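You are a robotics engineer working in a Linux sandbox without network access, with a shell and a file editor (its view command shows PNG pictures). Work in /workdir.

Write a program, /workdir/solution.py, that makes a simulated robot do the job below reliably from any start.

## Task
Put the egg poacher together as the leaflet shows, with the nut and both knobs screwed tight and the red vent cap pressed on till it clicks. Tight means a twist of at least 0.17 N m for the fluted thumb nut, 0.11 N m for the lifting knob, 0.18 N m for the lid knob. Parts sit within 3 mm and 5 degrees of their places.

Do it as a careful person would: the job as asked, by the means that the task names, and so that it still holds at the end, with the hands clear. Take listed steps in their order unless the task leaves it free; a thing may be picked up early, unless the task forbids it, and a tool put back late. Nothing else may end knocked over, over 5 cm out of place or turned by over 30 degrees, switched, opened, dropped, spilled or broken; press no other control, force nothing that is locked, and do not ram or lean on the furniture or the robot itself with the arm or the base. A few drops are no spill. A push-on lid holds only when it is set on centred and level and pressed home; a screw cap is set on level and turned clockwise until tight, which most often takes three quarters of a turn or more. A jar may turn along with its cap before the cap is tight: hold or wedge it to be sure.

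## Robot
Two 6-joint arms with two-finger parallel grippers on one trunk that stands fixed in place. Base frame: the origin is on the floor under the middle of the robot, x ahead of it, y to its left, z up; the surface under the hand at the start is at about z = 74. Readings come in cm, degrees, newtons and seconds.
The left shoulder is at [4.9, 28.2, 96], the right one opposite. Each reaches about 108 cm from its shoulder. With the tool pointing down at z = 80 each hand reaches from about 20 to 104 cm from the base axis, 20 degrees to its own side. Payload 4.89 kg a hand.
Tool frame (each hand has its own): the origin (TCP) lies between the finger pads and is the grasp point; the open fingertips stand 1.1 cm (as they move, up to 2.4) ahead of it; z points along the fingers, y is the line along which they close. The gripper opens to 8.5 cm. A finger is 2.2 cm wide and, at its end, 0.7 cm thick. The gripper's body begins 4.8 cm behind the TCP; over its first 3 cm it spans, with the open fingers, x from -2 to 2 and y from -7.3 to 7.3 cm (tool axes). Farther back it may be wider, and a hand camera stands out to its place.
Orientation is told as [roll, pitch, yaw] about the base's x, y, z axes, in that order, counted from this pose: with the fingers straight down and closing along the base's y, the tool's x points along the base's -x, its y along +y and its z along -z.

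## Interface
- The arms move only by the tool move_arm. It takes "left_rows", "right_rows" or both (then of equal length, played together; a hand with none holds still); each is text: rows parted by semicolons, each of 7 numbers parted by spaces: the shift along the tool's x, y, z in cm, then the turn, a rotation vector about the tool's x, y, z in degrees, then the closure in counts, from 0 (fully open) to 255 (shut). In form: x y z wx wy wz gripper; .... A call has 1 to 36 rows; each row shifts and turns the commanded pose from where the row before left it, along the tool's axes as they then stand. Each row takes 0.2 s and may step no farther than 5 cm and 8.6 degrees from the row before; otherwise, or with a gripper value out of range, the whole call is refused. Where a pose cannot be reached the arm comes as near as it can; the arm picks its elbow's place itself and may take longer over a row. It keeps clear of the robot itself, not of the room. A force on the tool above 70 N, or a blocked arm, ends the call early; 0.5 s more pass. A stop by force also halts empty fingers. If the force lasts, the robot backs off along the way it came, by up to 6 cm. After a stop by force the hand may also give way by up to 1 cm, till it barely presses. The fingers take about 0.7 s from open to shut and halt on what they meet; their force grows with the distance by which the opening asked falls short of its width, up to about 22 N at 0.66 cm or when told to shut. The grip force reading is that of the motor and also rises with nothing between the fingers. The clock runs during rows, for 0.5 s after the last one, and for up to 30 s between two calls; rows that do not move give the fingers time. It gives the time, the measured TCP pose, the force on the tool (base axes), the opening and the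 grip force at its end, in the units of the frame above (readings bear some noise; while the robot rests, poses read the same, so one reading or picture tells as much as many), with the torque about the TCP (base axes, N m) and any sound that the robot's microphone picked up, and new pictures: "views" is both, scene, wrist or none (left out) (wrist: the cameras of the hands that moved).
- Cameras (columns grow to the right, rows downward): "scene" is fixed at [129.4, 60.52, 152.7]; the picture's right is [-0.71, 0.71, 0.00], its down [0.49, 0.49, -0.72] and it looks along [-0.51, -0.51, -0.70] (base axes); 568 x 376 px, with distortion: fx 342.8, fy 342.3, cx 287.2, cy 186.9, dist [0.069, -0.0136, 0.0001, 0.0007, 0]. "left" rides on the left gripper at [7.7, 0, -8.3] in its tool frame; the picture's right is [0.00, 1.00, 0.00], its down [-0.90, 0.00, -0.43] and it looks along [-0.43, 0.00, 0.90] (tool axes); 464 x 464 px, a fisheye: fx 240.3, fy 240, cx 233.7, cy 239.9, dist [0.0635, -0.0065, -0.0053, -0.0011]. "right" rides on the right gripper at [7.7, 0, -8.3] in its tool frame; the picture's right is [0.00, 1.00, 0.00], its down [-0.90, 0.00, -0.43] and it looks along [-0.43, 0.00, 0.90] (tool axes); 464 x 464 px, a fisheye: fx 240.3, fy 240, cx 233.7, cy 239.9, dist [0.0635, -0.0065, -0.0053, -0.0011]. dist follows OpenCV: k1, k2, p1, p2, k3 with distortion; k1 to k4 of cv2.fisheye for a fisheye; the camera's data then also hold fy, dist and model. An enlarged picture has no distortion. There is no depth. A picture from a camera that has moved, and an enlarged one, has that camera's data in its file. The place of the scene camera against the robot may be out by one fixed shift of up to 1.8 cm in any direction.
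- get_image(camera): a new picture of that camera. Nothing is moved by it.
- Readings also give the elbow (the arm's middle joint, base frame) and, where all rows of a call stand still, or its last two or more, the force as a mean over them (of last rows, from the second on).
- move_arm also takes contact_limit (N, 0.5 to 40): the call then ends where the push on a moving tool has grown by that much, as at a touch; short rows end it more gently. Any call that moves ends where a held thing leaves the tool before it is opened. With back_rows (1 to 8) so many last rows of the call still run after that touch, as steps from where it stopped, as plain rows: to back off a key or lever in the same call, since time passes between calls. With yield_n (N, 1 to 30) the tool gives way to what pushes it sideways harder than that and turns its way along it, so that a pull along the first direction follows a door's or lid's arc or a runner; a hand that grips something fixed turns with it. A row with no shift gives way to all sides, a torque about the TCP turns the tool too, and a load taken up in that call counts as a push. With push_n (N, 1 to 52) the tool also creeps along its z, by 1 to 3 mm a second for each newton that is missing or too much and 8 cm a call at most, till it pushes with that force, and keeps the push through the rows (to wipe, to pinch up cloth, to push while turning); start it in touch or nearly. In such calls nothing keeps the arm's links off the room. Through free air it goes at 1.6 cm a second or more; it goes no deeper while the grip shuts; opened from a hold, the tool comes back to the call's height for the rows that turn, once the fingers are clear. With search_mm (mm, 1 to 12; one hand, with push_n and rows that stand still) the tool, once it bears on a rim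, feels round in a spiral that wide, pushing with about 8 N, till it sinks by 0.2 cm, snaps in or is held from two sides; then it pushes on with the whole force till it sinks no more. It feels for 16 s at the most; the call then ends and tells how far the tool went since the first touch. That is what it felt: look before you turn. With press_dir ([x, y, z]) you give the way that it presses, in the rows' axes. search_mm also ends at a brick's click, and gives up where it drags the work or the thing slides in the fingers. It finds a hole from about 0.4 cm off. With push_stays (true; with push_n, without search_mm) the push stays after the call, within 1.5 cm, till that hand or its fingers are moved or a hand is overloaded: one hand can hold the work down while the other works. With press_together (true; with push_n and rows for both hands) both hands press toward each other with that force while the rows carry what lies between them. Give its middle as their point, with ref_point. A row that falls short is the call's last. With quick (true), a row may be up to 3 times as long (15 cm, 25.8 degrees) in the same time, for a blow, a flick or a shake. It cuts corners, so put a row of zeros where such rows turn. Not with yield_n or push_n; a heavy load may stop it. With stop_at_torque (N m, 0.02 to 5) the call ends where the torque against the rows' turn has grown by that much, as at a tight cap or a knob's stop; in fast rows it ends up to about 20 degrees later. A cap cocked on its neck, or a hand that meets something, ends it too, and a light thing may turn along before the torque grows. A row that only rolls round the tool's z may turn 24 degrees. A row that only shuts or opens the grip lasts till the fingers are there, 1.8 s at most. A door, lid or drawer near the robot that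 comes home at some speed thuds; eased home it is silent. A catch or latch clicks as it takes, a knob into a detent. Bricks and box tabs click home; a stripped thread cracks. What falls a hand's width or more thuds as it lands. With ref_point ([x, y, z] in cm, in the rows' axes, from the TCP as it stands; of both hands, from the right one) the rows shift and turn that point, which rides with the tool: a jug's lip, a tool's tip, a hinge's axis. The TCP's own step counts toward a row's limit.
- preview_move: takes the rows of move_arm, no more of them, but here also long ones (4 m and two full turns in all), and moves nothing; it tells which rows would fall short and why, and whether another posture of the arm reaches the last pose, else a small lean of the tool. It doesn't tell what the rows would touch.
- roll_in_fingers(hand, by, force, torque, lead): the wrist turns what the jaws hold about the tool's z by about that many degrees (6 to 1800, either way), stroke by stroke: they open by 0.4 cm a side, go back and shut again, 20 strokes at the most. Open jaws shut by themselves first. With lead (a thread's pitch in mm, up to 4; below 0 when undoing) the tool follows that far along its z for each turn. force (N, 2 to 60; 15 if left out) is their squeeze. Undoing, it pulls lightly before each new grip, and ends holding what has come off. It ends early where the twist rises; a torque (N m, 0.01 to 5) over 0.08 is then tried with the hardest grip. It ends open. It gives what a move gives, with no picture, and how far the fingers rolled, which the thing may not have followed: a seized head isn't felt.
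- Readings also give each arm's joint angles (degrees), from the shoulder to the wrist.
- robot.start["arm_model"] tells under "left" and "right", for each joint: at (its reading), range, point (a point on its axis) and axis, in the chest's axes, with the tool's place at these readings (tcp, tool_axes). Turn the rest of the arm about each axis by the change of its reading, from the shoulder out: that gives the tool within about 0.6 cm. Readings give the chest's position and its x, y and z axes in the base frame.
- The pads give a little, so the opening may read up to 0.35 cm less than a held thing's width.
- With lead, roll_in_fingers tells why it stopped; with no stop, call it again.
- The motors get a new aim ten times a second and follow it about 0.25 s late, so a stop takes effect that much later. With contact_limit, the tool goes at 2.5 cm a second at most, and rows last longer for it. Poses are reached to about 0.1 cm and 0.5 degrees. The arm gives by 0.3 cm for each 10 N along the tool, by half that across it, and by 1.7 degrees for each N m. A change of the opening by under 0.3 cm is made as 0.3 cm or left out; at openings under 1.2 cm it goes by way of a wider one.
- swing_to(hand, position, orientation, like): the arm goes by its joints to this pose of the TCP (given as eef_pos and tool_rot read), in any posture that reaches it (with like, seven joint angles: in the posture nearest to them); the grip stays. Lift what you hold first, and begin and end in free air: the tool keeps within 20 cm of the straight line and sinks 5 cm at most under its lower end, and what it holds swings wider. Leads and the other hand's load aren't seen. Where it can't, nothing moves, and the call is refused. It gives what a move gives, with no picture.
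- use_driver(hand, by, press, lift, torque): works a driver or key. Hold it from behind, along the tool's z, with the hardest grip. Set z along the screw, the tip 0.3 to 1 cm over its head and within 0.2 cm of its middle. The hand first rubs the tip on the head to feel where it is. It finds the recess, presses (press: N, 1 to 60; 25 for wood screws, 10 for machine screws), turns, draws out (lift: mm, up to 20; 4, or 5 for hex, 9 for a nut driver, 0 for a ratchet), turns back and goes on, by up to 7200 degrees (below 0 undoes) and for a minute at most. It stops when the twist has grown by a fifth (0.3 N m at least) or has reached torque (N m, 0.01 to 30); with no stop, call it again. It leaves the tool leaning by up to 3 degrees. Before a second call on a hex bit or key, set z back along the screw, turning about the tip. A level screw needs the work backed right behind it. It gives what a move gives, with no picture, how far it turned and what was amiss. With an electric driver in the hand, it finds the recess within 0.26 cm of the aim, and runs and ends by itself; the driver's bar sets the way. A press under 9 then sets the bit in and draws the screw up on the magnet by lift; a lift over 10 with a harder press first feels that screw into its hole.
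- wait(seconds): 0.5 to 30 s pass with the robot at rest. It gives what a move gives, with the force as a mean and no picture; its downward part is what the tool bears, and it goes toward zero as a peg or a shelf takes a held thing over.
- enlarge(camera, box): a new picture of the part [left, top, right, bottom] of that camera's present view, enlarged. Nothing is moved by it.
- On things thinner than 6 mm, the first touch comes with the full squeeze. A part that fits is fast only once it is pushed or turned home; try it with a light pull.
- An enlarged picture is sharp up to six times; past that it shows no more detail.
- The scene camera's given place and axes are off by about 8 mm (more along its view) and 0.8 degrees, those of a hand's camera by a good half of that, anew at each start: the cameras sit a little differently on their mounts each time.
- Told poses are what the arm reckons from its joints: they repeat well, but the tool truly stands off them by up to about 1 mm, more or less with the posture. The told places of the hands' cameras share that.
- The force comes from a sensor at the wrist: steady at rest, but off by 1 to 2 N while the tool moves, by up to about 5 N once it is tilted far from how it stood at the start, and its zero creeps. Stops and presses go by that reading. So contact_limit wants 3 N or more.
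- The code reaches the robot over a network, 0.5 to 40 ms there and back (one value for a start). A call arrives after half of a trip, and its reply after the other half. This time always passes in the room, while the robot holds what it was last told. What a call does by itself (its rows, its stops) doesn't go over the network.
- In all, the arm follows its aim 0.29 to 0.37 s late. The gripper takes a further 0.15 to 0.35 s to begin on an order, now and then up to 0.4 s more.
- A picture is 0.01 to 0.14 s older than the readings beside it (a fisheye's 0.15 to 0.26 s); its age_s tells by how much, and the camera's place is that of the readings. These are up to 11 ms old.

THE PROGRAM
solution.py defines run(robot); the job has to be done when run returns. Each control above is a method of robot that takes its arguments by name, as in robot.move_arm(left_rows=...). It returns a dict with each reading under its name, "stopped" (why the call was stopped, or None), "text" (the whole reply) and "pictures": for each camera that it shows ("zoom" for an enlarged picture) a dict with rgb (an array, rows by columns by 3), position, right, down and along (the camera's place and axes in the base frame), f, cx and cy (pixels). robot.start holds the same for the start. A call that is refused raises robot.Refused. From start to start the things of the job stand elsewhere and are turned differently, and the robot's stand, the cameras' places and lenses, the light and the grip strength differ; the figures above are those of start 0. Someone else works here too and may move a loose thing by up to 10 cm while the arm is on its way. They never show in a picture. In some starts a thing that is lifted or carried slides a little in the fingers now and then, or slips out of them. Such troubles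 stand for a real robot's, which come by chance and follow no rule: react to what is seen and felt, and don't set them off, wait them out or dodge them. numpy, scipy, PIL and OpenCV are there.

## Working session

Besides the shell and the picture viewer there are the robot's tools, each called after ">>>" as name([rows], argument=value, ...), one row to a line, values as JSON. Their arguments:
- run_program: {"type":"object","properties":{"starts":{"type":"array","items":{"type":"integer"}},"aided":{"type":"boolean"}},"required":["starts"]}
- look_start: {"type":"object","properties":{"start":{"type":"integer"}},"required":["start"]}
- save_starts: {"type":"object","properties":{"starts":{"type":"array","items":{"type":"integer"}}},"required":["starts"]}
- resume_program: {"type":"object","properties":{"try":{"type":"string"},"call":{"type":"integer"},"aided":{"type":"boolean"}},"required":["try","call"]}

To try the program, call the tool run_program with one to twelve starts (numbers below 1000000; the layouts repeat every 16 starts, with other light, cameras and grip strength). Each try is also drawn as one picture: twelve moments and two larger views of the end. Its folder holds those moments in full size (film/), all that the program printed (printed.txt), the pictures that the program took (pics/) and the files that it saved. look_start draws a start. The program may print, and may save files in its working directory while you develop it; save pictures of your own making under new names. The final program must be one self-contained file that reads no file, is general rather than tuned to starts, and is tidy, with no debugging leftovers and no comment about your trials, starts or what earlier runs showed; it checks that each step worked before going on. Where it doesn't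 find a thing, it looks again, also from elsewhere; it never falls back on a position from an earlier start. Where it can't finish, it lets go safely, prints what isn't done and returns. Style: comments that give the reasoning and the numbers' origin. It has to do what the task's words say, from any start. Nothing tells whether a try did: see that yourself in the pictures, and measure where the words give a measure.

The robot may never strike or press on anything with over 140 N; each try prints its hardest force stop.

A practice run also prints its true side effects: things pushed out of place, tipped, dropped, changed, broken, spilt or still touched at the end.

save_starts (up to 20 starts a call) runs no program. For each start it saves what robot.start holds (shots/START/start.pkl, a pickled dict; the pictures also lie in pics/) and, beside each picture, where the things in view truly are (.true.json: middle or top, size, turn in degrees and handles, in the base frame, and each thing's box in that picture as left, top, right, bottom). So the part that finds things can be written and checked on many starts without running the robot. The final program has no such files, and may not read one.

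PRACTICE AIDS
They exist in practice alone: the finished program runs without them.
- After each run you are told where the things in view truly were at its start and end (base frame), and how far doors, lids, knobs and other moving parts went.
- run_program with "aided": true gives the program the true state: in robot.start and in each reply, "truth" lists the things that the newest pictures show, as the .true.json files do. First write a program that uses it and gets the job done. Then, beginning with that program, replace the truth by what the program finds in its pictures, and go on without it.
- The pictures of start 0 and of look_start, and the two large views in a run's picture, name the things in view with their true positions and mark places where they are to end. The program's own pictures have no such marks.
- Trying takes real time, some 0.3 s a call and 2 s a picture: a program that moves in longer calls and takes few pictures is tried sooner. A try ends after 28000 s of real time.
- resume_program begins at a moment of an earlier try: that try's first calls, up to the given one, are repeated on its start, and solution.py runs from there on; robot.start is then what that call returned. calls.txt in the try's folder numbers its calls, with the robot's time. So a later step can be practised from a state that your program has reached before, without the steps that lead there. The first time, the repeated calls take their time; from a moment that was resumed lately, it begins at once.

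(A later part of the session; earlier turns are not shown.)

```bash
cd /workdir; cat src/30_view.py src/35_find.py
```

```text
# ----------------------------------------------------------------------------
# Pictures, and fitting a shape's edges to them
# ----------------------------------------------------------------------------

def sample(image, uv):
    """The image's values at these pixels; uv is rows x columns x 2."""
    return cv2.remap(image, uv.astype(np.float32), None, cv2.INTER_LINEAR, borderMode=cv2.BORDER_REPLICATE)


# An edge counts fully from this step in tone over two pixels; grain stays under half of it.
EDGE = 0.12


def edge_field(tones, blur):
    """Each pixel's edge as a vector at twice the angle of its normal, so that
    it does not matter which side is the brighter. It is 1 long on the crest
    of any clear edge, however strong, and falls off beside it."""
    tones = cv2.GaussianBlur(tones, (0, 0), blur)
    du, dv = (cv2.Sobel(tones, -1, k, 1 - k, scale=blur / 8) for k in (1, 0))
    field = cv2.merge([(du * du - dv * dv).sum(2), 2 * (du * dv).sum(2)])
    power = np.hypot(field[..., 0], field[..., 1]) + 1e-9
    crest = cv2.dilate(power, np.ones((2 * math.ceil(1.5 * blur) + 1,) * 2, np.uint8))
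    return field * (np.tanh(crest * (2 / EDGE) ** 2) / np.sqrt(power * crest))[..., None]


def doubled(normals):
    u, v = normals.T
    return np.c_[u * u - v * v, 2 * u * v]


class View:
    """A picture with its camera. mount corrects the told place of the camera;
    blinds are (solid, pose) pairs that stand in front of it."""

    def __init__(self, picture, mount=np.eye(4), blinds=()):
        self.lens = {k: v for k, v in picture.items() if k != "rgb"}
        self.rgb = picture["rgb"]
        self.told = shift(*picture["position"])
        u, _, vt = np.linalg.svd(np.c_[picture["right"], picture["down"], picture["along"]])
        self.told[:3, :3] = u @ vt
        self.pose = self.told @ mount
        self.blinds = list(blinds)

    def pixels(self, points, pose=None):
        x, y, z = np.moveaxis(apply(inv(self.pose if pose is None else pose), points), -1, 0)
        lens = self.lens
        k = lens.get("dist")
        if lens.get("model") == "fisheye":
            r = np.hypot(x, y) + 1e-9
            angle = np.minimum(np.arctan2(r, z), 1.4)
            scale = angle * np.polyval([*k[::-1], 1], angle ** 2) / r
            a, b = x * scale, y * scale
        else:
            a, b = x / np.maximum(z, 1e-3), y / np.maximum(z, 1e-3)
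            if k is not None:
                r2 = np.minimum(a * a + b * b, 2.0)
                scale = np.polyval([k[4], k[1], k[0], 1], r2)
                a, b = (a * scale + 2 * k[2] * a * b + k[3] * (r2 + 2 * a * a),
                        b * scale + 2 * k[3] * a * b + k[2] * (r2 + 2 * b * b))
        return np.stack([lens["cx"] + lens["f"] * a, lens["cy"] + lens.get("fy", lens["f"]) * b], -1)

    def inside(self, uv, border=4):
        h, w = self.rgb.shape[:2]
        ok = (uv.min(-1) > border) & (uv[..., 0] < w - 1 - border) & (uv[..., 1] < h - 1 - border)
        if self.lens.get("model") == "fisheye":      # its corners are black
            ok &= np.hypot(uv[..., 0] - self.lens["cx"], uv[..., 1] - self.lens["cy"]) < 0.55 * w
        return ok

    def unhidden(self, points):
        seen = np.ones(len(points), bool)
        for solid, pose in self.blinds:
            back = inv(pose)
            seen[seen] = ~solid.hides(apply(back, points[seen]), apply(back, self.pose[:3, 3]), 0.12)
        return seen

    def pixel_size(self, point):
        return np.linalg.norm(point - self.pose[:3, 3]) / self.lens["f"]

    @cached_property
    def tones(self):
        """Brightness, redness and yellowness as logarithms, so that neither
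        exposure nor colour cast changes an edge's strength. The two colours
        count more, because wood grain and shadows are mostly brightness."""
        r, g, b = cv2.split(np.log(cv2.GaussianBlur(self.rgb.astype(np.float32), (0, 0), 0.7) + 25))
        return cv2.merge([(r + g + b) / 3, 1.5 * (r - g), 1.0 * (g - b)])

    def outline(self, shape, pose, count):
        """Up to count visible edge points of a part: in its own frame, as
        pixels, and the normals there."""
        eye = apply(inv(pose), self.pose[:3, 3])
        size = self.pixel_size(apply(pose, shape.middle))
        points, along = shape.edge_points(eye, min(2 * size, shape.radius / 12))
        shown = (points[:, 2] > shape.floor) | (tilt_of(pose) > 45)
        keep = np.nonzero(shown & self.inside(self.pixels(apply(pose, points))))[0]
        keep = keep[::len(keep) // (3 * count) + 1]
        keep = keep[shape.unhidden(points[keep], eye)]
        keep = keep[self.unhidden(apply(pose, points[keep]))]
        keep = keep[::len(keep) // count + 1]
        points, along = points[keep], along[keep]
        uv = self.pixels(apply(pose, points))
        way = self.pixels(apply(pose, points + 0.01 * along)) - uv
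        length = np.linalg.norm(way, axis=1)
        seen = length > 0.003 / size      # not seen end-on
        return points[seen], uv[seen], way[seen, ::-1] * [1, -1] / length[seen, None]

    def edges_near(self, uv, normals, reach):
        """Per point: how far along its normal the best edge lies, and its strength."""
        steps = np.arange(-reach - 1.5, reach + 1.6, 0.5)
        line = uv[:, None] + steps[None, :, None] * normals[:, None]
        beside = normals[:, None, ::-1] * [1, -1]
        tones = sum(sample(self.tones, line + k * beside) for k in (-2, -1, 0, 1, 2)) / 5
        step = np.linalg.norm(tones[:, 4:] - tones[:, :-4], axis=2)
        mid, before, after = step[:, 1:-1], step[:, :-2], step[:, 2:]
        at = steps[3:-3]
        merit = np.sqrt(mid) * np.exp(-0.5 * (at / (0.7 * reach)) ** 2) * ((mid >= before) & (mid > after))
        i, k = np.arange(len(uv)), merit.argmax(1)
        a, b, c = before[i, k], mid[i, k], after[i, k]
        offset = at[k] + 0.25 * np.clip((a - c) / np.minimum(a - 2 * b + c, -1e-6), -1, 1)
        return offset, b * (merit[i, k] > 0)


# The ways in which a pose may stray when a part is fitted: each column is a
# shift and turn in the part's frame, one sigma long. The last is about its axis.
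UPRIGHT = np.diag([2, 2, 0, 0, 0, 10.0])
ANY_HEIGHT = np.diag([2, 2, 1, 0, 0, 10.0])
ANY_POSE = np.diag([0.5, 0.5, 0.5, 2.5, 2.5, 5])
# Until the nut holds it, the handle droops by 3 degrees over the bracket's end.
DROOPING = np.c_[[0, 0, 0.2, 0, 3, 0], UPRIGHT]


def on_the_level(pose):
    """UPRIGHT for a part in any attitude: it slides and turns on the level plane."""
    return np.kron(np.eye(2), pose[:3, :3].T) @ UPRIGHT


def ranked(shape, views, poses, span, grain, count=160):
    """Slides each pose by up to span cm over the level plane, in steps of grain,
    to where its outline best meets the pictures' edges. The best come first."""
    axis = np.arange(-math.ceil(span / grain), math.ceil(span / grain) + 1) * grain
    moves = np.array([(x, y, 0) for x in axis for y in axis if math.hypot(x, y) <= span + grain / 2])
    scores = np.zeros((len(poses), len(moves)))
    for view in views:
        field = edge_field(view.tones, max(1.0, 0.7 * grain / view.pixel_size(apply(poses[0], shape.middle))))
        for k, pose in enumerate(poses):
            points, _, normals = view.outline(shape, pose, count)
            if len(points):
                moved = view.pixels(apply(pose, points)[None] + moves[:, None])
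                met = np.maximum((sample(field, moved) * doubled(normals)).sum(2), 0) - 0.1
                scores[k] += (met * view.inside(moved)).sum(1) / max(len(points), count / 2)
    return [shift(*moves[scores[k].argmax()]) @ poses[k] for k in np.argsort(-scores.max(1), kind="stable")]


def search(shape, views, poses, span, grain, count=160):
    return ranked(shape, views, poses, span, grain, count)[0]


def edge_terms(shape, view, pose, reach, count=500):
    """One picture's share in a fit: how far each edge lies from the outline
    (pixels), its weight, and how that changes with the part's and with the
    camera's pose."""
    points, uv, normals = view.outline(shape, pose, count)
    if len(points) < 8:
        return np.zeros(0), np.zeros(0), np.zeros((0, 6)), np.zeros((0, 6))
    offset, strength = view.edges_near(uv, normals, reach)
    placed, probes = apply(pose, points), [nudge(d) for d in np.eye(6) * 0.01]
    by_part = [((view.pixels(apply(pose @ d, points)) - uv) * normals).sum(1) / 0.01 for d in probes]
    by_camera = [((view.pixels(placed, view.pose @ d) - uv) * normals).sum(1) / 0.01 for d in probes]
    return offset, np.clip(2 * strength / EDGE - 0.6, 0, 1), np.array(by_part).T, np.array(by_camera).T


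def robust_step(offset, weight, slopes, reach, strayed):
    """A Gauss-Newton step, in sigmas, that ignores stray edges and keeps near the prior."""
    step = np.zeros(len(strayed))
    for share in (0.8, 0.5, 0.3, 0.25, 0.25):
        # Neighbouring points share their errors, so each counts as 1.5 px uncertain.
        w = weight / (1 + ((offset - slopes @ step) / (share * reach)) ** 2) ** 2 / 1.5 ** 2
        step = np.linalg.solve(slopes.T @ (slopes * w[:, None]) + np.eye(len(step)), slopes.T @ (w * offset) - strayed)
    return step


def fit(shape, views, pose, leeway=UPRIGHT, reaches=(8, 5, 3.5, 2.5, 2.5)):
    """Refines a pose; also gives the share of the outline that lies on edges."""
    first, strayed = pose, np.zeros(leeway.shape[1])
    for reach in reaches:
        offset, weight, slopes, _ = map(np.concatenate, zip(*(edge_terms(shape, v, pose, reach) for v in views)))
        if len(offset) < 20:
            return first, 0.0
        # The shape's own errors do not average out: a picture is worth some 40 points.
        step = robust_step(offset, weight * min(1, 40 * len(views) / len(offset)), slopes @ leeway, reach, strayed)
        pose, strayed = pose @ nudge(leeway @ step), strayed + step
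    return pose, float(np.mean(weight * (abs(offset - slopes @ leeway @ step) < 1.3)))


def agreement(shape, views, pose):
    """The share of the outline that lies on edges, with the pose as it is."""
    return fit(shape, views, pose, 0 * UPRIGHT, [2.5])[1]


def evidence(shape, views, pose):
    """The length of outline that lies on edges, less the length that doesn't, and
    their share: of two poses that both fit, this prefers the one that explains more.
    The bore counts threefold, since it alone tells a part's foot from its top."""
    met, weights = [np.zeros(1)], [np.ones(1)]
    for view in views:
        # Views from different postures disagree by up to a millimetre.
        points, uv, normals = view.outline(shape, fit(shape, [view], pose, np.eye(6, 3) * 0.1, (5, 3))[0], 9999)
        if len(points):
            offset, strength = view.edges_near(uv, normals, 2.5)
            met.append(np.clip(2 * strength / EDGE - 0.6, 0, 1) * (abs(offset) < 1.5))
            weights.append(1 + 2 * (np.hypot(points[:, 0], points[:, 1]) < 0.6))
    met, weights = np.concatenate(met), np.concatenate(weights)
    return float(weights @ (2 * met - 1)), float(met.mean())


def near_and_far(view, pose, distances=(0, -0.8, 0.8, -1.6, 1.6, -2.4, 2.4)):
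    """The pose moved along the line of sight; if not told, by as much as a
    camera may be out along its view before it is calibrated."""
    way = pose[:3, 3] - view.pose[:3, 3]
    return [shift(*(way * far / np.linalg.norm(way))) @ pose for far in distances]


def fit_mount(shape, views, pose):
    """Finds the camera's error on its mount from several views of one part
    that stood still. Gives the mount, the part's pose and the share on edges."""
    # The stated errors of a hand camera, which are larger along its view.
    sigma = np.r_[ANY_HEIGHT.diagonal(), 0.5, 0.5, 1.5, 0.6, 0.6, 0.6]
    # Each view is first fitted alone, since the error moves it by many pixels.
    own = [fit(shape, [v], search(shape, [v], near_and_far(v, pose), 2.0, 0.1), ANY_POSE) for v in views]
    seen = [inv(v.pose) @ p for v, (p, _) in zip(views, own)]
    mount, strayed = np.eye(4), np.zeros(12)
    for _ in range(4):
        rows = []
        for view, local in zip(views, seen):
            trial = copy.copy(view)
            trial.pose = view.told @ mount
            points, uv, normals = view.outline(shape, view.pose @ local, 200)
            now = trial.pixels(apply(pose, points))
            moved = [trial.pixels(apply(pose @ nudge(d), points)) for d in np.eye(6) * 0.01]
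            moved += [trial.pixels(apply(pose, points), trial.pose @ nudge(d)) for d in np.eye(6) * 0.01]
            rows.append((((uv - now) * normals).sum(1), np.array([((m - now) * normals).sum(1) / 0.01 for m in moved]).T))
        offset, slopes = map(np.concatenate, zip(*rows))
        step = robust_step(offset, np.ones(len(offset)), slopes * sigma, 200, strayed)
        pose, mount, strayed = pose @ nudge((step * sigma)[:6]), mount @ nudge((step * sigma)[6:]), strayed + step
    for reach in (7, 5, 4, 3):
        for view in views:
            view.pose = view.told @ mount
        offset, weight, a, b = map(np.concatenate, zip(*(edge_terms(shape, v, pose, reach) for v in views)))
        step = robust_step(offset, weight, np.c_[a, b] * sigma, reach, strayed)
        pose, mount, strayed = pose @ nudge((step * sigma)[:6]), mount @ nudge((step * sigma)[6:]), strayed + step
    for view in views:
        view.pose = view.told @ mount
    return mount, pose, float(np.mean(weight * (abs(offset) < 1.5)))


# ----------------------------------------------------------------------------
# Finding parts: first by colour and size from above, then by their edges
# ----------------------------------------------------------------------------

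# Redness and yellowness against those of the wooden table, as View.tones measures them.
HUES = {"table": (0, 0), "grey": (-0.31, -0.12), "yellow": (-0.12, 0.37), "blue": (-0.74, -0.45), "red": (0.82, -0.09)}
HUE_OF = {CUP: "yellow", LIFTING_KNOB: "blue", CAP: "red"}
CELL = 0.3               # cm; the side of a square of the map from above
GRAIN = 0.15             # the wood is up to this much lighter or darker than its mean, as a logarithm
WIDEST_LOOK = 48         # degrees from straight down; farther out the parts' sides hide their tops

Sighting = namedtuple("Sighting", "score kind pose")


def about_middle(kind, angle):
    """The turn of a part on the spot: about its axis, or the handle's middle."""
    x = kind.shape.middle[0] if kind is HANDLE else 0
    return level(x, 0, 0, angle) @ shift(-x)


@lru_cache(maxsize=None)
def stencils(kind):
    """A part's widest level from above: its height, and for each turn that
    matters the turn, the cells that the part covers and a band around them."""
    top = kind.shape.solids[0].corners[:, 2].max()
    solids = [s for s in kind.shape.solids if abs(s.corners[:, 2].max() - top) < 0.1]
    half = math.ceil((kind.shape.radius + 2) / CELL)
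    angles = {HANDLE: range(0, 180, 6), TRIVET: range(0, 120, 6), PLATE: range(0, 90, 10)}.get(kind, [0])
    result = []
    for angle in angles:
        pose = shift(-kind.shape.middle[0] * (kind is HANDLE)) @ about_middle(kind, angle)
        cover = np.zeros((2 * half + 1,) * 2, np.uint8)
        for solid in solids:
            corners = np.rint(apply(pose, solid.corners)[:, :2] / CELL * 0.97).astype(np.int32) + half
            cv2.fillConvexPoly(cover, cv2.convexHull(corners), 1)
        for x, y, _, radius in HOLE_DISCS * (kind is PLATE):
            cv2.circle(cover, np.rint(apply(pose, (x, y, 0))[:2] / CELL).astype(int) + half, round(radius / CELL), 0, -1)
        away = cv2.distanceTransform(1 - cover, cv2.DIST_L2, 3) * CELL
        band = (away > 0.5) & (away < 1.4)
        result.append((pose, (cover / cover.sum()).astype(np.float32), (band / band.sum()).astype(np.float32)))
    return top, result


class HueMap:
    """A picture's colours, sorted into the known hues and redrawn from above.
    What the known parts cover is left out."""

    def __init__(self, view, table, known=()):
        self.view, self.table = view, table
        self.free = np.ones(view.rgb.shape[:2], np.float32)
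        for solid, pose in view.blinds + [(solid, part.pose) for part in known for solid in part.kind.shape.solids]:
            corners = view.pixels(apply(pose, solid.corners))
            if view.inside(corners).any():
                outline = cv2.convexHull(corners.astype(np.int32))
                cv2.fillConvexPoly(self.free, outline, 0)
                cv2.polylines(self.free, [outline], True, 0, 5 if known else 1)
        reach = (view.pose[2, 3] - table) * math.tan(math.radians(WIDEST_LOOK))
        self.xs, self.ys = (np.arange(c - reach, c + reach, CELL) for c in view.pose[:2, 3])
        tones, inside, free = self.redrawn(0)
        # The table is the reddest of the large things in view.
        colours = tones[inside & free, 1:]
        self.wood = np.median(colours[colours[:, 0] > np.percentile(colours[:, 0], 35)], 0)

    def redrawn(self, height):
        """For each cell of the level at this height: its tones, whether it is in the picture, and whether it is free."""
        points = np.stack([*np.meshgrid(self.xs, self.ys), np.full((len(self.ys), len(self.xs)), self.table + height)], -1)
        uv = self.view.pixels(points)
        return sample(self.view.tones, uv), self.view.inside(uv), sample(self.free, uv) > 0.9

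    def patches(self, kind, height, fallen):
        """The cells that may show this part, and those that may lie around it."""
        tones, inside, free = self.redrawn(height)
        nearest = np.argmin([np.linalg.norm(tones[..., 1:] - self.wood - hue, axis=2) for hue in HUES.values()], 0)
        own, table = ((nearest == list(HUES).index(name)) & inside & free for name in (HUE_OF.get(kind, "grey"), "table"))
        if not fallen:
            return own, table
        if kind in HUE_OF:
            return own, ~own
        if not kind.girth:
            return own, table | inside & ~free
        # Chrome mirrors the wood, and the table's gloss is grey too. But a small
        # part stands out from what is around it by more than the grain does.
        brightness = (40 * tones[..., 0]).astype(np.uint8)
        odd = np.clip(cv2.absdiff(brightness, cv2.medianBlur(brightness, 25)) / 40 / GRAIN - 1, 0, 1) * free
        return odd * inside, (1 - odd) * inside

    def sightings(self, kind, count, fallen=False):
        """The likeliest places of a part: its own hue with table all round it.
        A fallen one may also lie beside other parts or, if it is coloured, on them."""
        height, turns = stencils(kind)
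        own, around = np.float32(self.patches(kind, height, fallen))
        scores = np.array([cv2.filter2D(own, -1, cover, borderType=cv2.BORDER_CONSTANT)
                           * cv2.filter2D(around, -1, band, borderType=cv2.BORDER_CONSTANT) for _, cover, band in turns])
        best, found = scores.max(0), []
        for _ in range(count):
            row, col = np.unravel_index(best.argmax(), best.shape)
            pose = shift(self.xs[col], self.ys[row], self.table) @ turns[scores[:, row, col].argmax()][0]
            found.append(Sighting(float(best[row, col]), kind, pose))
            cv2.circle(best, (int(col), int(row)), round(max(1.5 * kind.shape.radius, 3) / CELL), 0, -1)
        return found


def locate(kind, views, pose, span, sweep=0.0, leeway=UPRIGHT):
    """Fits a part that lies within span cm and sweep degrees of pose."""
    shape, leeway = kind.shape, leeway if kind.period or tilt_of(pose) > 45 else leeway[:, :-1]
    grain = max(span / 14, shape.radius / 45)
    # Long or three-armed things meet no edge until their turn is nearly right.
    turns = np.arange(-12, 13, 3) if sweep and kind in (HANDLE, TRIVET, PLATE, HANDLED_PAN, FILLED_PLATE) else [0]
    found = search(shape, views, [pose @ about_middle(kind, a) for a in turns], span, grain)
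    # Where little of the part shows, the search may be misled by what stands around it.
    searched, kept = fit(shape, views, found, leeway), fit(shape, views, pose, leeway)
    pose, share = searched if searched[1] > kept[1] + 0.03 else kept
    if not (sweep > 12 and kind.period):
        return pose, share
    if kind is HANDLE:      # only its holes tell its two ends apart
        turned = [pose @ about_middle(kind, 180)] * (sweep >= 180)
    else:
        half = min(sweep, kind.period / 2)
        sectors = np.array_split(np.linspace(-half, half, math.ceil(half) + 1), math.ceil(half / 20))
        turned = [search(kind.marks, views, [pose @ turn(z=a) for a in sector], shape.radius / 70, shape.radius / 70, 80)
                  for sector in sectors]
    fits = [(pose, share)] + [fit(shape, views, p, leeway) for p in turned]
    return max(fits, key=lambda result: result[1] + agreement(kind.marks, views, result[0]))


def identify(kind, view, pose):
    """Fits a sighting in a picture whose camera may be uncalibrated."""
    pose = search(kind.shape, [view], near_and_far(view, pose), 1.5, max(0.1, kind.shape.radius / 45), 80)
    return locate(kind, [view], pose, 0.8, 180, ANY_HEIGHT)


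def attitudes(kind):
    """The turns about its middle in which a part may land. A wide one falls flat
    or onto something; a small one may lie any way up, and its spin hardly shows."""
    tilts = range(0, 181, 30) if kind.girth else (0, 15, 30, 45)
    spins = [0] if kind.girth or kind is LID else range(0, min(kind.period, 180), 6)
    turns = []
    for tilt, spin in itertools.product(tilts, spins):
        for way in np.linspace(0, 2 * np.pi, max(1, round(16 * math.sin(math.radians(tilt)))), endpoint=False):
            turns.append(kind.shape.about_middle(tilt * math.cos(way), tilt * math.sin(way)) @ kind.shape.about_middle(z=spin))
    return turns


def coarse_grain(kind):
    return float(np.clip(kind.shape.radius / 8, 0.15, 0.5))


def guesses(kind, views, middle, span, floor):
    """The attitudes and places near middle that best match the pictures; upright is
    always among them. floor is the level on which the part rests, or None if not known."""
    poses = [shift(*middle - kind.shape.middle) @ attitude for attitude in attitudes(kind)]
    if floor is not None:
        poses = [kind.shape.resting(pose, floor) for pose in poses]
    found = ranked(kind.whole, views, poses, span, coarse_grain(kind), 80)
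    return found[:6 if kind.girth else 3] + [min(found, key=lambda pose: round(tilt_of(pose)))]


def climb(kind, views, pose, far=0.0):
    """Fits a part in any attitude: finds its distance from the first camera to within
    far cm, and then follows the edges uphill in ever smaller steps of height and turn."""
    shape, grain = kind.whole, coarse_grain(kind)
    pose = search(shape, views, near_and_far(views[0], pose, np.arange(-far, far + 0.1, 2 * grain)), 2 * grain, grain, 80)
    for step in np.maximum(grain * np.array([1, 1, 0.7, 0.7, 0.5, 0.3, 0.2]), 0.06):
        turns = np.vstack([np.eye(3), -np.eye(3)]) * math.degrees(1.5 * step / shape.radius)
        poses = [raised(pose, z) for z in (0, step, -step)] + [pose @ shape.about_middle(*t) for t in turns]
        pose = search(shape, views, poses, 2 * step, step, 80)
    return fit(shape, views, pose, ANY_POSE)


def find_leaflet(views, table):
    """The leaflet stands between the arms and faces away from the robot."""
    poses = [level(x, y, table, yaw) for x in range(30, 85, 12) for y in range(-24, 37, 12) for yaw in (-6, 0, 6)]
    pose = search(LEAFLET.shape, views, poses, 9, 1.0, 60)
    return search(LEAFLET.shape, views, [pose @ turn(z=a) for a in range(-6, 7)], 2, 0.4)
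```

```bash
cd /workdir; cat src/40_arm.py src/45_hand.py; cat dev/lg.sh; cat dev/tr.py; cat dev/st.py; cat dev/hook.py
```

```text
# ----------------------------------------------------------------------------
# An arm's reach and bulk
# ----------------------------------------------------------------------------

CAMERA_PLACE = np.array([7.7, 0, -8.3])          # in the tool's frame, as stated
UP = np.array([0.0, 0.0, 1.0])
PAD_BALLS = 24


@lru_cache(maxsize=64)
def hand_balls(opening):
    """Balls (x, y, z, radius) that fill the gripper; the pads come first."""
    tip, y = tip_ahead(opening), opening / 2
    pads = [(x, s * (y + 0.35), tip - z, 0.36) for s in (1, -1) for x in (-0.78, -0.26, 0.26, 0.78) for z in (0.34, 0.9, 1.5)]
    finger = [(x, y + 0.75, tip - z, 0.65) for x in (-0.45, 0.45) for z in (1.6, 2.4, 3.2)]
    finger += [(x, y + 1.5, tip - 4.8, 1.4) for x in (-0.6, 0.6)] + [(0, y / 2 + 3.4, -4.9, 1.9), (0, 4.6, -7.2, 2.2)]
    body = [(0, 0, -8.7, 3.9), (0, 0, -12, 4.3), (8.2, 0, -9.5, 2.3), (5.5, 0, -11, 1.5)]
    return np.array(pads + [(x, s * y, z, r) for s in (1, -1) for x, y, z, r in finger] + body)


@lru_cache(maxsize=64)
def hand_solids(opening):
    """What the gripper hides of its own camera's view."""
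    tip, y = tip_ahead(opening), opening / 2
    pad = block(-1.1, 1.1, y, y + 0.7, tip - 3.75, tip)
    back = np.vstack([block(-0.9, 0.9, y + 0.6, y + 1.4, tip - 1.0, tip - 0.8), block(-1.3, 1.3, y, y + 1.7, tip - 4.8, tip - 3.8)])
    link = np.vstack([block(-1.9, 1.9, y + 0.1, y + 3.1, tip - 4.0, tip - 3.9), block(-2, 2, 0.6, 6.8, -8, -7)])
    return [Solid(s * [1, side, 1]) for s in (pad, back, link) for side in (1, -1)] + [Solid(block(-3.4, 3.4, -4, 4, -12, -4.8))]


class Arm:
    """The elbow-up posture of an arm, solved in closed form. A posture is six
    angles (radians): heading, upper arm from upright, elbow, wrist pitch from
    level, wrist swing, and the tool's roll from the arm's heading."""

    def __init__(self, model, chest):
        points, axes = np.array(model["point"]), np.array(model["axis"])
        self.shoulder = apply(chest, points[0])
        side = (points - points[0]) @ axes[1]
        flat = points - np.outer(side, axes[1])
        self.inward = np.sign(side[1])
        self.offset = side[5]
        self.upper, self.fore = np.linalg.norm(flat[3] - flat[1]), np.linalg.norm(flat[4] - flat[3])
        self.wrist = abs((points[6] - points[5]) @ axes[5])
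        self.spare = 0.0             # cm; grows if the arm touches something after all
        self.length = abs((np.array(model["tcp"]) - points[5]) @ axes[6])

    def solve(self, poses):
        """Postures for these poses, and which of them are within reach."""
        tool_x, tool_z = poses[..., :3, 0], poses[..., :3, 2]
        w = poses[..., :3, 3] - self.length * tool_z - self.shoulder
        out = np.maximum(np.hypot(w[..., 0], w[..., 1]), 20)
        heading = np.arctan2(w[..., 1], w[..., 0]) - np.arcsin(self.offset / out)
        ahead, left = self.plane(heading)
        pitch = np.arctan2(-(tool_z * ahead).sum(-1), -tool_z[..., 2])
        swing = np.arcsin(np.clip((tool_z * left).sum(-1), -1, 1))
        link = np.cos(pitch)[..., None] * ahead - np.sin(pitch)[..., None] * UP
        roll = np.arctan2(-(tool_x * np.cross(link, tool_z)).sum(-1), -(tool_x * link).sum(-1))
        r, z = ((w - self.wrist * link) * ahead).sum(-1), (w - self.wrist * link)[..., 2]
        elbow = np.arccos(np.clip((r * r + z * z - self.upper ** 2 - self.fore ** 2) / (2 * self.upper * self.fore), -1, 1))
        lift = np.arctan2(r, z) - np.arctan2(self.fore * np.sin(elbow), self.upper + self.fore * np.cos(elbow))
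        # Well inside the joints' ranges: elbow 2 to 164, roll up to 175 degrees.
        ok = (elbow > math.radians(11)) & (elbow < math.radians(155)) & (abs(roll) < math.radians(166))
        return np.stack([heading, lift, elbow, pitch, swing, roll], -1), ok

    @staticmethod
    def plane(heading):
        c, s = np.cos(heading), np.sin(heading)
        return np.stack([c, s, 0 * c], -1), np.stack([-s, c, 0 * c], -1)

    def links(self, q):
        heading, lift, elbow, pitch, swing, roll = (q[..., k, None] for k in range(6))
        ahead, left = self.plane(heading[..., 0])
        bend = self.shoulder + self.upper * (np.sin(lift) * ahead + np.cos(lift) * UP)
        wrist = bend + self.fore * (np.sin(lift + elbow) * ahead + np.cos(lift + elbow) * UP)
        link = np.cos(pitch) * ahead - np.sin(pitch) * UP
        tool_z = np.sin(swing) * left - np.cos(swing) * np.cross(link, left)
        tool_x = -np.cos(roll) * link - np.sin(roll) * np.cross(link, tool_z)
        return left, bend, wrist, wrist + self.offset * left + self.wrist * link, tool_x, tool_z

    def poses(self, q):
        *_, head, tool_x, tool_z = self.links(q)
        T = np.zeros(q.shape[:-1] + (4, 4))
        T[..., :3, :] = np.stack([tool_x, np.cross(tool_z, tool_x), tool_z, head + self.length * tool_z], -1)
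        T[..., 3, 3] = 1
        return T

    def balls(self, q):
        """Balls that fill the links of this UR5e arm. The housing at the elbow is
        its bulkiest piece, and the one that comes nearest to the leaflet."""
        left, bend, wrist, head, _, tool_z = self.links(q)
        side = self.inward * left
        housing = bend + (self.shoulder - bend) * 3 / self.upper
        runs = [(self.shoulder + 13.9 * side, bend + 13.9 * side, 5.3, 5.3, 18), (housing + 10 * side, housing + 17 * side, 8.3, 8.3, 4),
                (bend, bend + 8 * side, 6.9, 6.9, 3), (bend + side, wrist + side, 6.3, 4.8, 12),
                (wrist - 1.5 * side, wrist + 13.4 * side, 5, 5, 5), (wrist + 13.4 * side, head, 5, 5, 4),
                (head - 2 * tool_z, head + 9 * tool_z, 4.8, 4.5, 4)]
        points = [a + (b - a) * t for a, b, *_, n in runs for t in np.linspace(0, 1, n)]
        return np.stack(points, -2), np.concatenate([np.linspace(*run[2:]) for run in runs]) + self.spare


# ----------------------------------------------------------------------------
# Driving one hand
# ----------------------------------------------------------------------------

ROWS_A_CALL = 36
SHUT = 255
TOUCH = 4.0              # N; the force reading is off by up to 2 N in motion
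SHARPEST_BOX = 78        # px; an enlarged picture is sharp up to six times
LEAST_FIELD = 8.0        # cm; a closer view shows more detail than the shapes have
GIVE = np.array([0.015, 0.015, 0.03])    # cm per N across and along an upright tool, as stated


class Trouble(Exception):
    """A step did not work; it may be tried again."""


def straight(start, goal, step, step_angle=6.0):
    """Evenly spaced poses on the straight line from start (left out) to goal."""
    six = six_of(inv(start) @ goal)
    count = math.ceil(max(np.linalg.norm(six[:3]) / step, np.linalg.norm(six[3:]) / step_angle, 1))
    return [start @ nudge(six * k / count) for k in range(1, count + 1)]


def paced(poses, pace):
    """Picks one pose a row from a finely drawn way: at most pace cm and twice
    as many degrees apart, and slow at ends and bends, where the arm's lag
    would cut the corner."""
    fine = np.array(poses[:1].tolist() + [p for a, b in zip(poses, poses[1:]) for p in straight(a, b, 0.25, 0.5)])
    steps = np.array([six_of(inv(a) @ b) for a, b in zip(fine, fine[1:])])
    length = np.maximum(np.linalg.norm(steps[:, :3], axis=1), np.linalg.norm(steps[:, 3:], axis=1) / 2) + 1e-9
    at = np.r_[0, np.cumsum(length)]
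    heading = np.diff(fine[:, :3, 3], axis=0) / length[:, None]
    bends = np.r_[0, at[1:-1][np.linalg.norm(np.diff(heading, axis=0), axis=1) > 0.4], at[-1]]
    picked, k = [], 0
    while k < len(fine) - 1:
        stride = min(pace, 0.7 + 0.45 * abs(bends - at[k]).min())
        k = max(k + 1, np.searchsorted(at, at[k] + stride, "right") - 1)
        picked.append(fine[k])
    return picked


class Hand:
    """An arm with its gripper and camera, and their latest readings."""

    def __init__(self, robot, name):
        self.robot, self.name = robot, name
        chest = shift(*robot.start["chest position"])
        chest[:3, :3] = np.transpose(robot.start["chest axes"])
        self.arm = Arm(robot.start["arm_model"][name], chest)
        self.read(robot.start)
        self.aim = self.pose         # the commanded pose, from which rows count
        self.first_view = View(robot.start["pictures"][name])
        self.camera = inv(self.pose) @ self.first_view.told
        self.mount = np.eye(4)       # the camera's error, once it is measured
        self.closure = 0
        self.part = self.grip = None
        self.hold = None             # the tool's pose in the held part's frame, as last seen
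        self.bias = None             # what a free fit of the held part gets wrong
        self.share = None            # and how well it matched when the part was taken
        self.tare = None             # the free force reading, while the hand works in touch
        self.heard = ""

    def read(self, reply):
        def get(key):
            return np.array(reply[f"{self.name}_{key}"], float)

        self.pose = shift(*get("eef_pos"))
        self.pose[:3, :3] = Rotation.from_euler("xyz", get("tool_rot"), degrees=True).as_matrix() @ TOOL_DOWN[:3, :3]
        self.opening = float(get("opening"))
        self.force, self.torque = get("contact_force"), get("wrist_torque")

    def call(self, control, **arguments):
        try:
            reply = getattr(self.robot, control)(**arguments)
        except self.robot.Refused as refusal:
            self.aim = self.pose
            raise Trouble(f"a move was refused: {refusal}")
        self.read(reply)
        self.heard += reply["text"]
        if "leant on" in reply["text"]:
            self.arm.spare += 0.7
            reply["stopped"] = reply["stopped"] or "the arm touched something"
        bent = np.zeros(3) if self.tare is None else GIVE * (self.force - self.tare)
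        # The arm lands within about 0.05 cm and 0.3 degrees of its aim, by chance;
        # chasing that would double it. A larger difference is no chance.
        off = six_of(inv(self.aim) @ shift(*-bent) @ self.pose)
        lost = bool(reply["stopped"]) or control != "move_arm"
        shares = [1.0 if lost or np.linalg.norm(v) > most else 0.25 for v, most in ((off[:3], 0.11), (off[3:], 0.5))]
        self.aim = self.aim @ nudge(off * np.repeat(shares, 3))
        return reply

    @property
    def posture(self):
        return self.arm.solve(self.pose)[0]

    @property
    def push(self):
        """How hard the hand presses down."""
        return self.force[2] - self.tare[2]

    @property
    def held_pose(self):
        return self.pose @ inv(self.hold)

    def play(self, poses, still=0, closures=None, **options):
        """One row for each pose, then some that stand still. Gives the last reply."""
        poses = list(poses) or [self.aim]
        poses += poses[-1:] * still
        closures = closures or [self.closure] * len(poses)
        for first in range(0, len(poses), ROWS_A_CALL):
            rows = []
            for pose, closure in zip(poses[first:first + ROWS_A_CALL], closures[first:]):
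                rows.append(" ".join(f"{v:.4f}" for v in six_of(inv(self.aim) @ pose)) + f" {closure}")
                self.aim = pose
            reply = self.call("move_arm", **{f"{self.name}_rows": ";".join(rows)}, **options)
            if reply["stopped"]:
                break
        return reply

    def line(self, goal, step=1.0, **options):
        return self.play(straight(self.aim, goal, step, min(6.0, 4 * step)), **options)

    def settle(self, goal, step=0.6):
        """Goes straight to a pose near by, as exactly as the arm can."""
        for _ in range(3):
            if self.line(goal, step, still=1)["stopped"]:
                raise Trouble("the hand met something")
            far, angle = gap(self.pose, goal)
            if far < 0.11 and angle < 0.5:
                return

    def set_closure(self, opening):
        self.closure = int(np.clip(round(SHUT * (1 - opening / FULL_OPENING)), 0, SHUT))

    def move_fingers(self, opening):
        """They begin up to 0.75 s late and need 0.7 s for their whole way."""
        self.set_closure(opening)
        return self.play([self.aim], still=4)

    def blinds(self):
        return [(solid, self.pose) for solid in hand_solids(round(self.opening, 1))]

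    def picture(self):
        return View(self.robot.get_image(camera=self.name)["pictures"][self.name], self.mount, self.blinds())

    def close_up(self, points, margin=0.5):
        """An enlarged picture of these points, with margin cm around them."""
        view = copy.copy(self.first_view)
        view.pose = self.pose @ self.camera @ self.mount
        size = view.rgb.shape[0]
        uv = np.clip(view.pixels(points), 0, size)
        low, high = uv.min(0), uv.max(0)
        pixel = view.pixel_size(points.mean(0))
        side = int(np.clip(max(*(high - low + 2 * margin / pixel), LEAST_FIELD / pixel), SHARPEST_BOX, 0.8 * size))
        left, top = (int(v) for v in np.clip((low + high - side) / 2, 0, size - side))
        reply = self.robot.enlarge(camera=self.name, box=[left, top, left + side, top + side])
        return View(reply["pictures"]["zoom"], self.mount, self.blinds())


#!/bin/bash
# lg.sh run from to : trace lines between STEP from and STEP to
awk -v a="$2" -v b="$3" '/^STEP/{s=$2+0; on=(s>=a&&s<=b)} on' /workdir/runs/$1/log.txt | if [ -z "$4" ]; then grep -v "^  #"; else grep -v "enlarge\|get_image"; fi | cut -c1-${W:-170}
# tracing of the real program (dev only)
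def wrapm(cls,name,before=None,after=None):
    f=getattr(cls,name)
    def g(self,*a,**k):
        if before: say(before(self,*a,**k))
        t0=time.time()
        try: r=f(self,*a,**k)
        except Trouble as e:
            if not getattr(e,'said',0): say('TROUBLE in',name,':',e);e.said=1
            raise
        if after: say(after(self,r,*a,**k),f'({time.time()-t0:.0f}s)')
        return r
    setattr(cls,name,g)
_locate=locate
def locate(kind,views,pose,span,sweep=0.0,sigma=UPRIGHT):
    p,sh=_locate(kind,views,pose,span,sweep,sigma)
    who=sys._getframe(1).f_code.co_name
    if who=='measure': who=sys._getframe(2).f_code.co_name
    if who not in('identify','survey'):
        say('see',who,kind.name,pp(p),'moved',p6(inv(pose)@p),f'share {sh:.2f}')
        for i,v in enumerate(views): overlay(v,[(kind.shape,p)],f'{who}{i} {kind.name} {sh:.2f}')
    return p,sh
wrapm(Fitter,'survey',after=lambda W,r:f'SURVEY table {W.table:.2f} '+'; '.join(p.kind.name+pp(p.pose) for p in W.parts)+' mounts '+' '.join(p6(h.mount) for h in W.hands))
wrapm(Fitter,'scan',after=lambda W,r,*a:'scan '+' '.join(f'{f.part.kind.name}{pp(f.part.pose)}{f.merit:.2f}' for f in r))
wrapm(Fitter,'take',lambda W,p,h,g:f'TAKE {p.kind.name} {pp(p.pose)} {h.name} lean {180-tilt_of(p.pose@g.hold):.0f} cost {g.cost:.1f} width {g.width} fits {g.fits}',lambda W,r,p,h,g:'hold vs grip '+p6(inv(g.hold)@h.hold)+' bias '+p6(h.bias))
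wrapm(Fitter,'inspect',after=lambda W,r,p:f'INSPECT {p.kind.name} {p6(inv(p.base.pose@p.seat)@p.pose)} -> {r}');wrapm(Fitter,'adjust',lambda W,h,s:'ADJUST');wrapm(Fitter,'find_pan_again',lambda W:'FIND PAN')
wrapm(Fitter,'see_hold',after=lambda W,r,h:f'slid {r:.2f} hold vs grip '+p6(inv(h.grip.hold)@h.hold))
wrapm(Fitter,'put_down',lambda W,h,p,*a:f'PUT {h.part.kind.name} {pp(p)} {h.name} lean {180-tilt_of(p@h.hold):.0f}')
wrapm(Fitter,'lower',after=lambda W,r,h,*a:f'LOWERED {h.part.kind.name} left {r:.2f} push {h.push:.1f}')
wrapm(Fitter,'screw',lambda W,h,*a:'SCREW')
wrapm(Fitter,'tighten',lambda W,h,t,z:f'TIGHTEN zero {z}',lambda W,r,*a:f'TIGHT {r}')
wrapm(Fitter,'find_again',lambda W,p:f'FIND {p.kind.name}',lambda W,r,p:f'FOUND {pp(p.pose)}')
wrapm(Fitter,'fetch');wrapm(Fitter,'insert');wrapm(Fitter,'press_cap',lambda *a:'PRESS',lambda W,r,c:f'PRESSED {c.fast}');wrapm(Fitter,'finish');wrapm(Fitter,'put_right')
wrapm(Fitter,'clues',after=lambda W,r,*a:'CLUES '+' '.join(f'{x.middle.round(1)}{x.span}:{x.score:.2f}' for x in r))
wrapm(Fitter,'hint',after=lambda W,r,*a:f'hint {pp(r.pose)} {r.merit:.2f}')
wrapm(Fitter,'examine',lambda W,p,h:'EXAMINE '+pp(h.pose),lambda W,r,p,*a:f'EXAMINED {r} {pp(p.pose)} fallen {p.fallen}')
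wrapm(Fitter,'sweeps',lambda W,p:f'SWEEPS {p.kind.name} {pp(p.pose)}',lambda W,r,p:f'strokes {r and len(r.poses)}')
wrapm(Fitter,'stand',after=lambda W,r,p,t:f'STAND {len(t)} takes, cost {r.cost:.1f} {pp(r.goal)}')
wrapm(Fitter,'find_stud',after=lambda W,r,h,t,s:f'STUD {(r-s)[:2,3].round(2)}');wrapm(Fitter,'unscrew',lambda *a:'UNSCREW');wrapm(Fitter,'install');wrapm(Fitter,'clear_hands',lambda W:'CLEAR')
_ev=evidence
def evidence(shape,views,pose):
    r=_ev(shape,views,pose);say(f'    ev {pp(pose)} {r[0]:.0f} {r[1]:.2f}');return r
_do=Fitter.install
def do_step(W,step):
    say('STEP',sum(p.base is not None for p in W.parts),step.kind.name,'call',TAP.n,'t',TAP.t)
    return _do(W,step)
Fitter.install=do_step
_pr=Fitter.put_right
def put_right(W):
    if sys._getframe(1).f_code.co_name=='assemble' or any(p.lost for p in W.parts): dump(W,f'state_{TAP.n}.pkl')
    return _pr(W)
Fitter.put_right=put_right
_run=run
def run(robot):
    global TAP
    TAP=robot=Tap(robot)
    if 'arm_model' not in robot.start or robot.start['t']>0:
        f=open('/workdir/dev/resume.txt').read().split()[0];TAP.n=int(f.split('_')[-1][:-4])
        W=undump('/workdir/runs/'+f,robot)
        try: W.assemble();print('assembled')
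        except Trouble as e: print('Stopped',e)
        W.clear_hands()
    else: _run(robot)
import pickle
ALLK=[*COUNTS,LEAFLET,HANDLED_PAN,UNSEEN,FILLED_PLATE]
class _P(pickle.Pickler):
    def persistent_id(s,o):
        if isinstance(o,Kind): return ('k',ALLK.index(o))
        if type(o).__name__=='Tap': return ('r',0)
        if isinstance(o,type) and globals().get(o.__name__) is o and o.__module__==Kind.__module__: return ('c',o.__name__)
def dump(o,f): _P(open(f,'wb')).dump(o)
def undump(f,robot=None):
    class U(pickle.Unpickler):
        def persistent_load(s,p): return ALLK[p[1]] if p[0]=='k' else robot if p[0]=='r' else globals()[p[1]]
    return U(open(f,'rb')).load()

# ======================= DEV HOOK =======================
import sys, os, pickle, json, time
class Tap:
    def __init__(s, robot):
        s.r = robot; s.start = robot.start; s.Refused = robot.Refused; s.n = 0; s.log = open('log.txt', 'w', buffering=1); s.t = 0; s.rec = []
    def __getattr__(s, name):
        def f(**k):
            t0 = time.time()
            r = getattr(s.r, name)(**k); s.n += 1; s.t = r.get('t', s.t); s.last = r
            h = k.get('hand') or ('left' if 'left_rows' in k else 'right' if 'right_rows' in k else None)
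            o = {a: b for a, b in k.items() if not a.endswith('_rows')}
            n = len(k[h + '_rows'].split(';')) if name == 'move_arm' else ''
            x = ''
            if h: x = f"{h[0]} p{r[h+'_eef_pos']} r{r[h+'_tool_rot']} F{r[h+'_contact_force']} T{r[h+'_wrist_torque']} op{r[h+'_opening']}".replace(', ', ' ')
            extra = ''
            if name not in ('enlarge', 'get_image'):
                extra = ' | '.join(l for l in r['text'].split('\n') if l and not l.startswith(('left joints','right joints','left_', 'right_', 't:', 'chest', 'truth')))[:400]
            say(f"  #{s.n} t{s.t} {name}{n} {o or ''} {x} {extra}")
            s.rec.append((name, k, {a: ({c: {d: e for d, e in p.items() if d != 'rgb'} for c, p in b.items()} if a == 'pictures' else b) for a, b in r.items()}))
            return r
        return f
def say(*a):
    print(*a, file=TAP.log)
def pp(T): return f"({T[0,3]:.2f} {T[1,3]:.2f} {T[2,3]:.2f} y{yaw_of(T):.1f} t{tilt_of(T):.1f})"
def p6(T): return '[' + ' '.join(f'{v:.2f}' for v in six_of(T)) + ']'
KIND = {'poacher pan':PAN,'pan handle':HANDLE,'three-armed trivet':TRIVET,'cup plate':PLATE,'poaching cup':CUP,'poacher lid':LID,'finger guard':GUARD,'fluted thumb nut':NUT,'lifting knob':LIFTING_KNOB,'lid knob':LID_KNOB,'vent cap':CAP,'leaflet':LEAFLET}
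def true_pose(t):
    k=KIND[t['name']];T=level(t['centre'][0],t['centre'][1],t['foot_top_z'][0],t['yaw'])
    if k is PAN: return T@shift(-2.8)
    if k is HANDLE: return T@shift(-7.8)
    if k is TRIVET: return T@shift(0,-1.98)
    if k is LID: return T@turn(z=-90)
    if k is LEAFLET: return T@turn(z=-90)@shift(9.55)
    if k is LIFTING_KNOB: return T@turn(z=30)
    return T
def overlay(view, items, tag):
    im = cv2.convertScaleAbs(np.ascontiguousarray(view.rgb[:, :, ::-1]), alpha=1.3)
    for (shape, pose), col in zip(items, [(0,255,0),(255,0,255),(255,255,0),(0,255,255)]*4):
        for u in view.outline(shape, pose, 300)[1]: im[int(round(u[1])), int(round(u[0]))] = col
    cv2.putText(im, tag, (3, 14), 0, 0.5, (0, 255, 255), 1)
    cv2.imwrite(f'ov_{TAP.n:03d}_{tag.split()[0]}.jpg', im)
```

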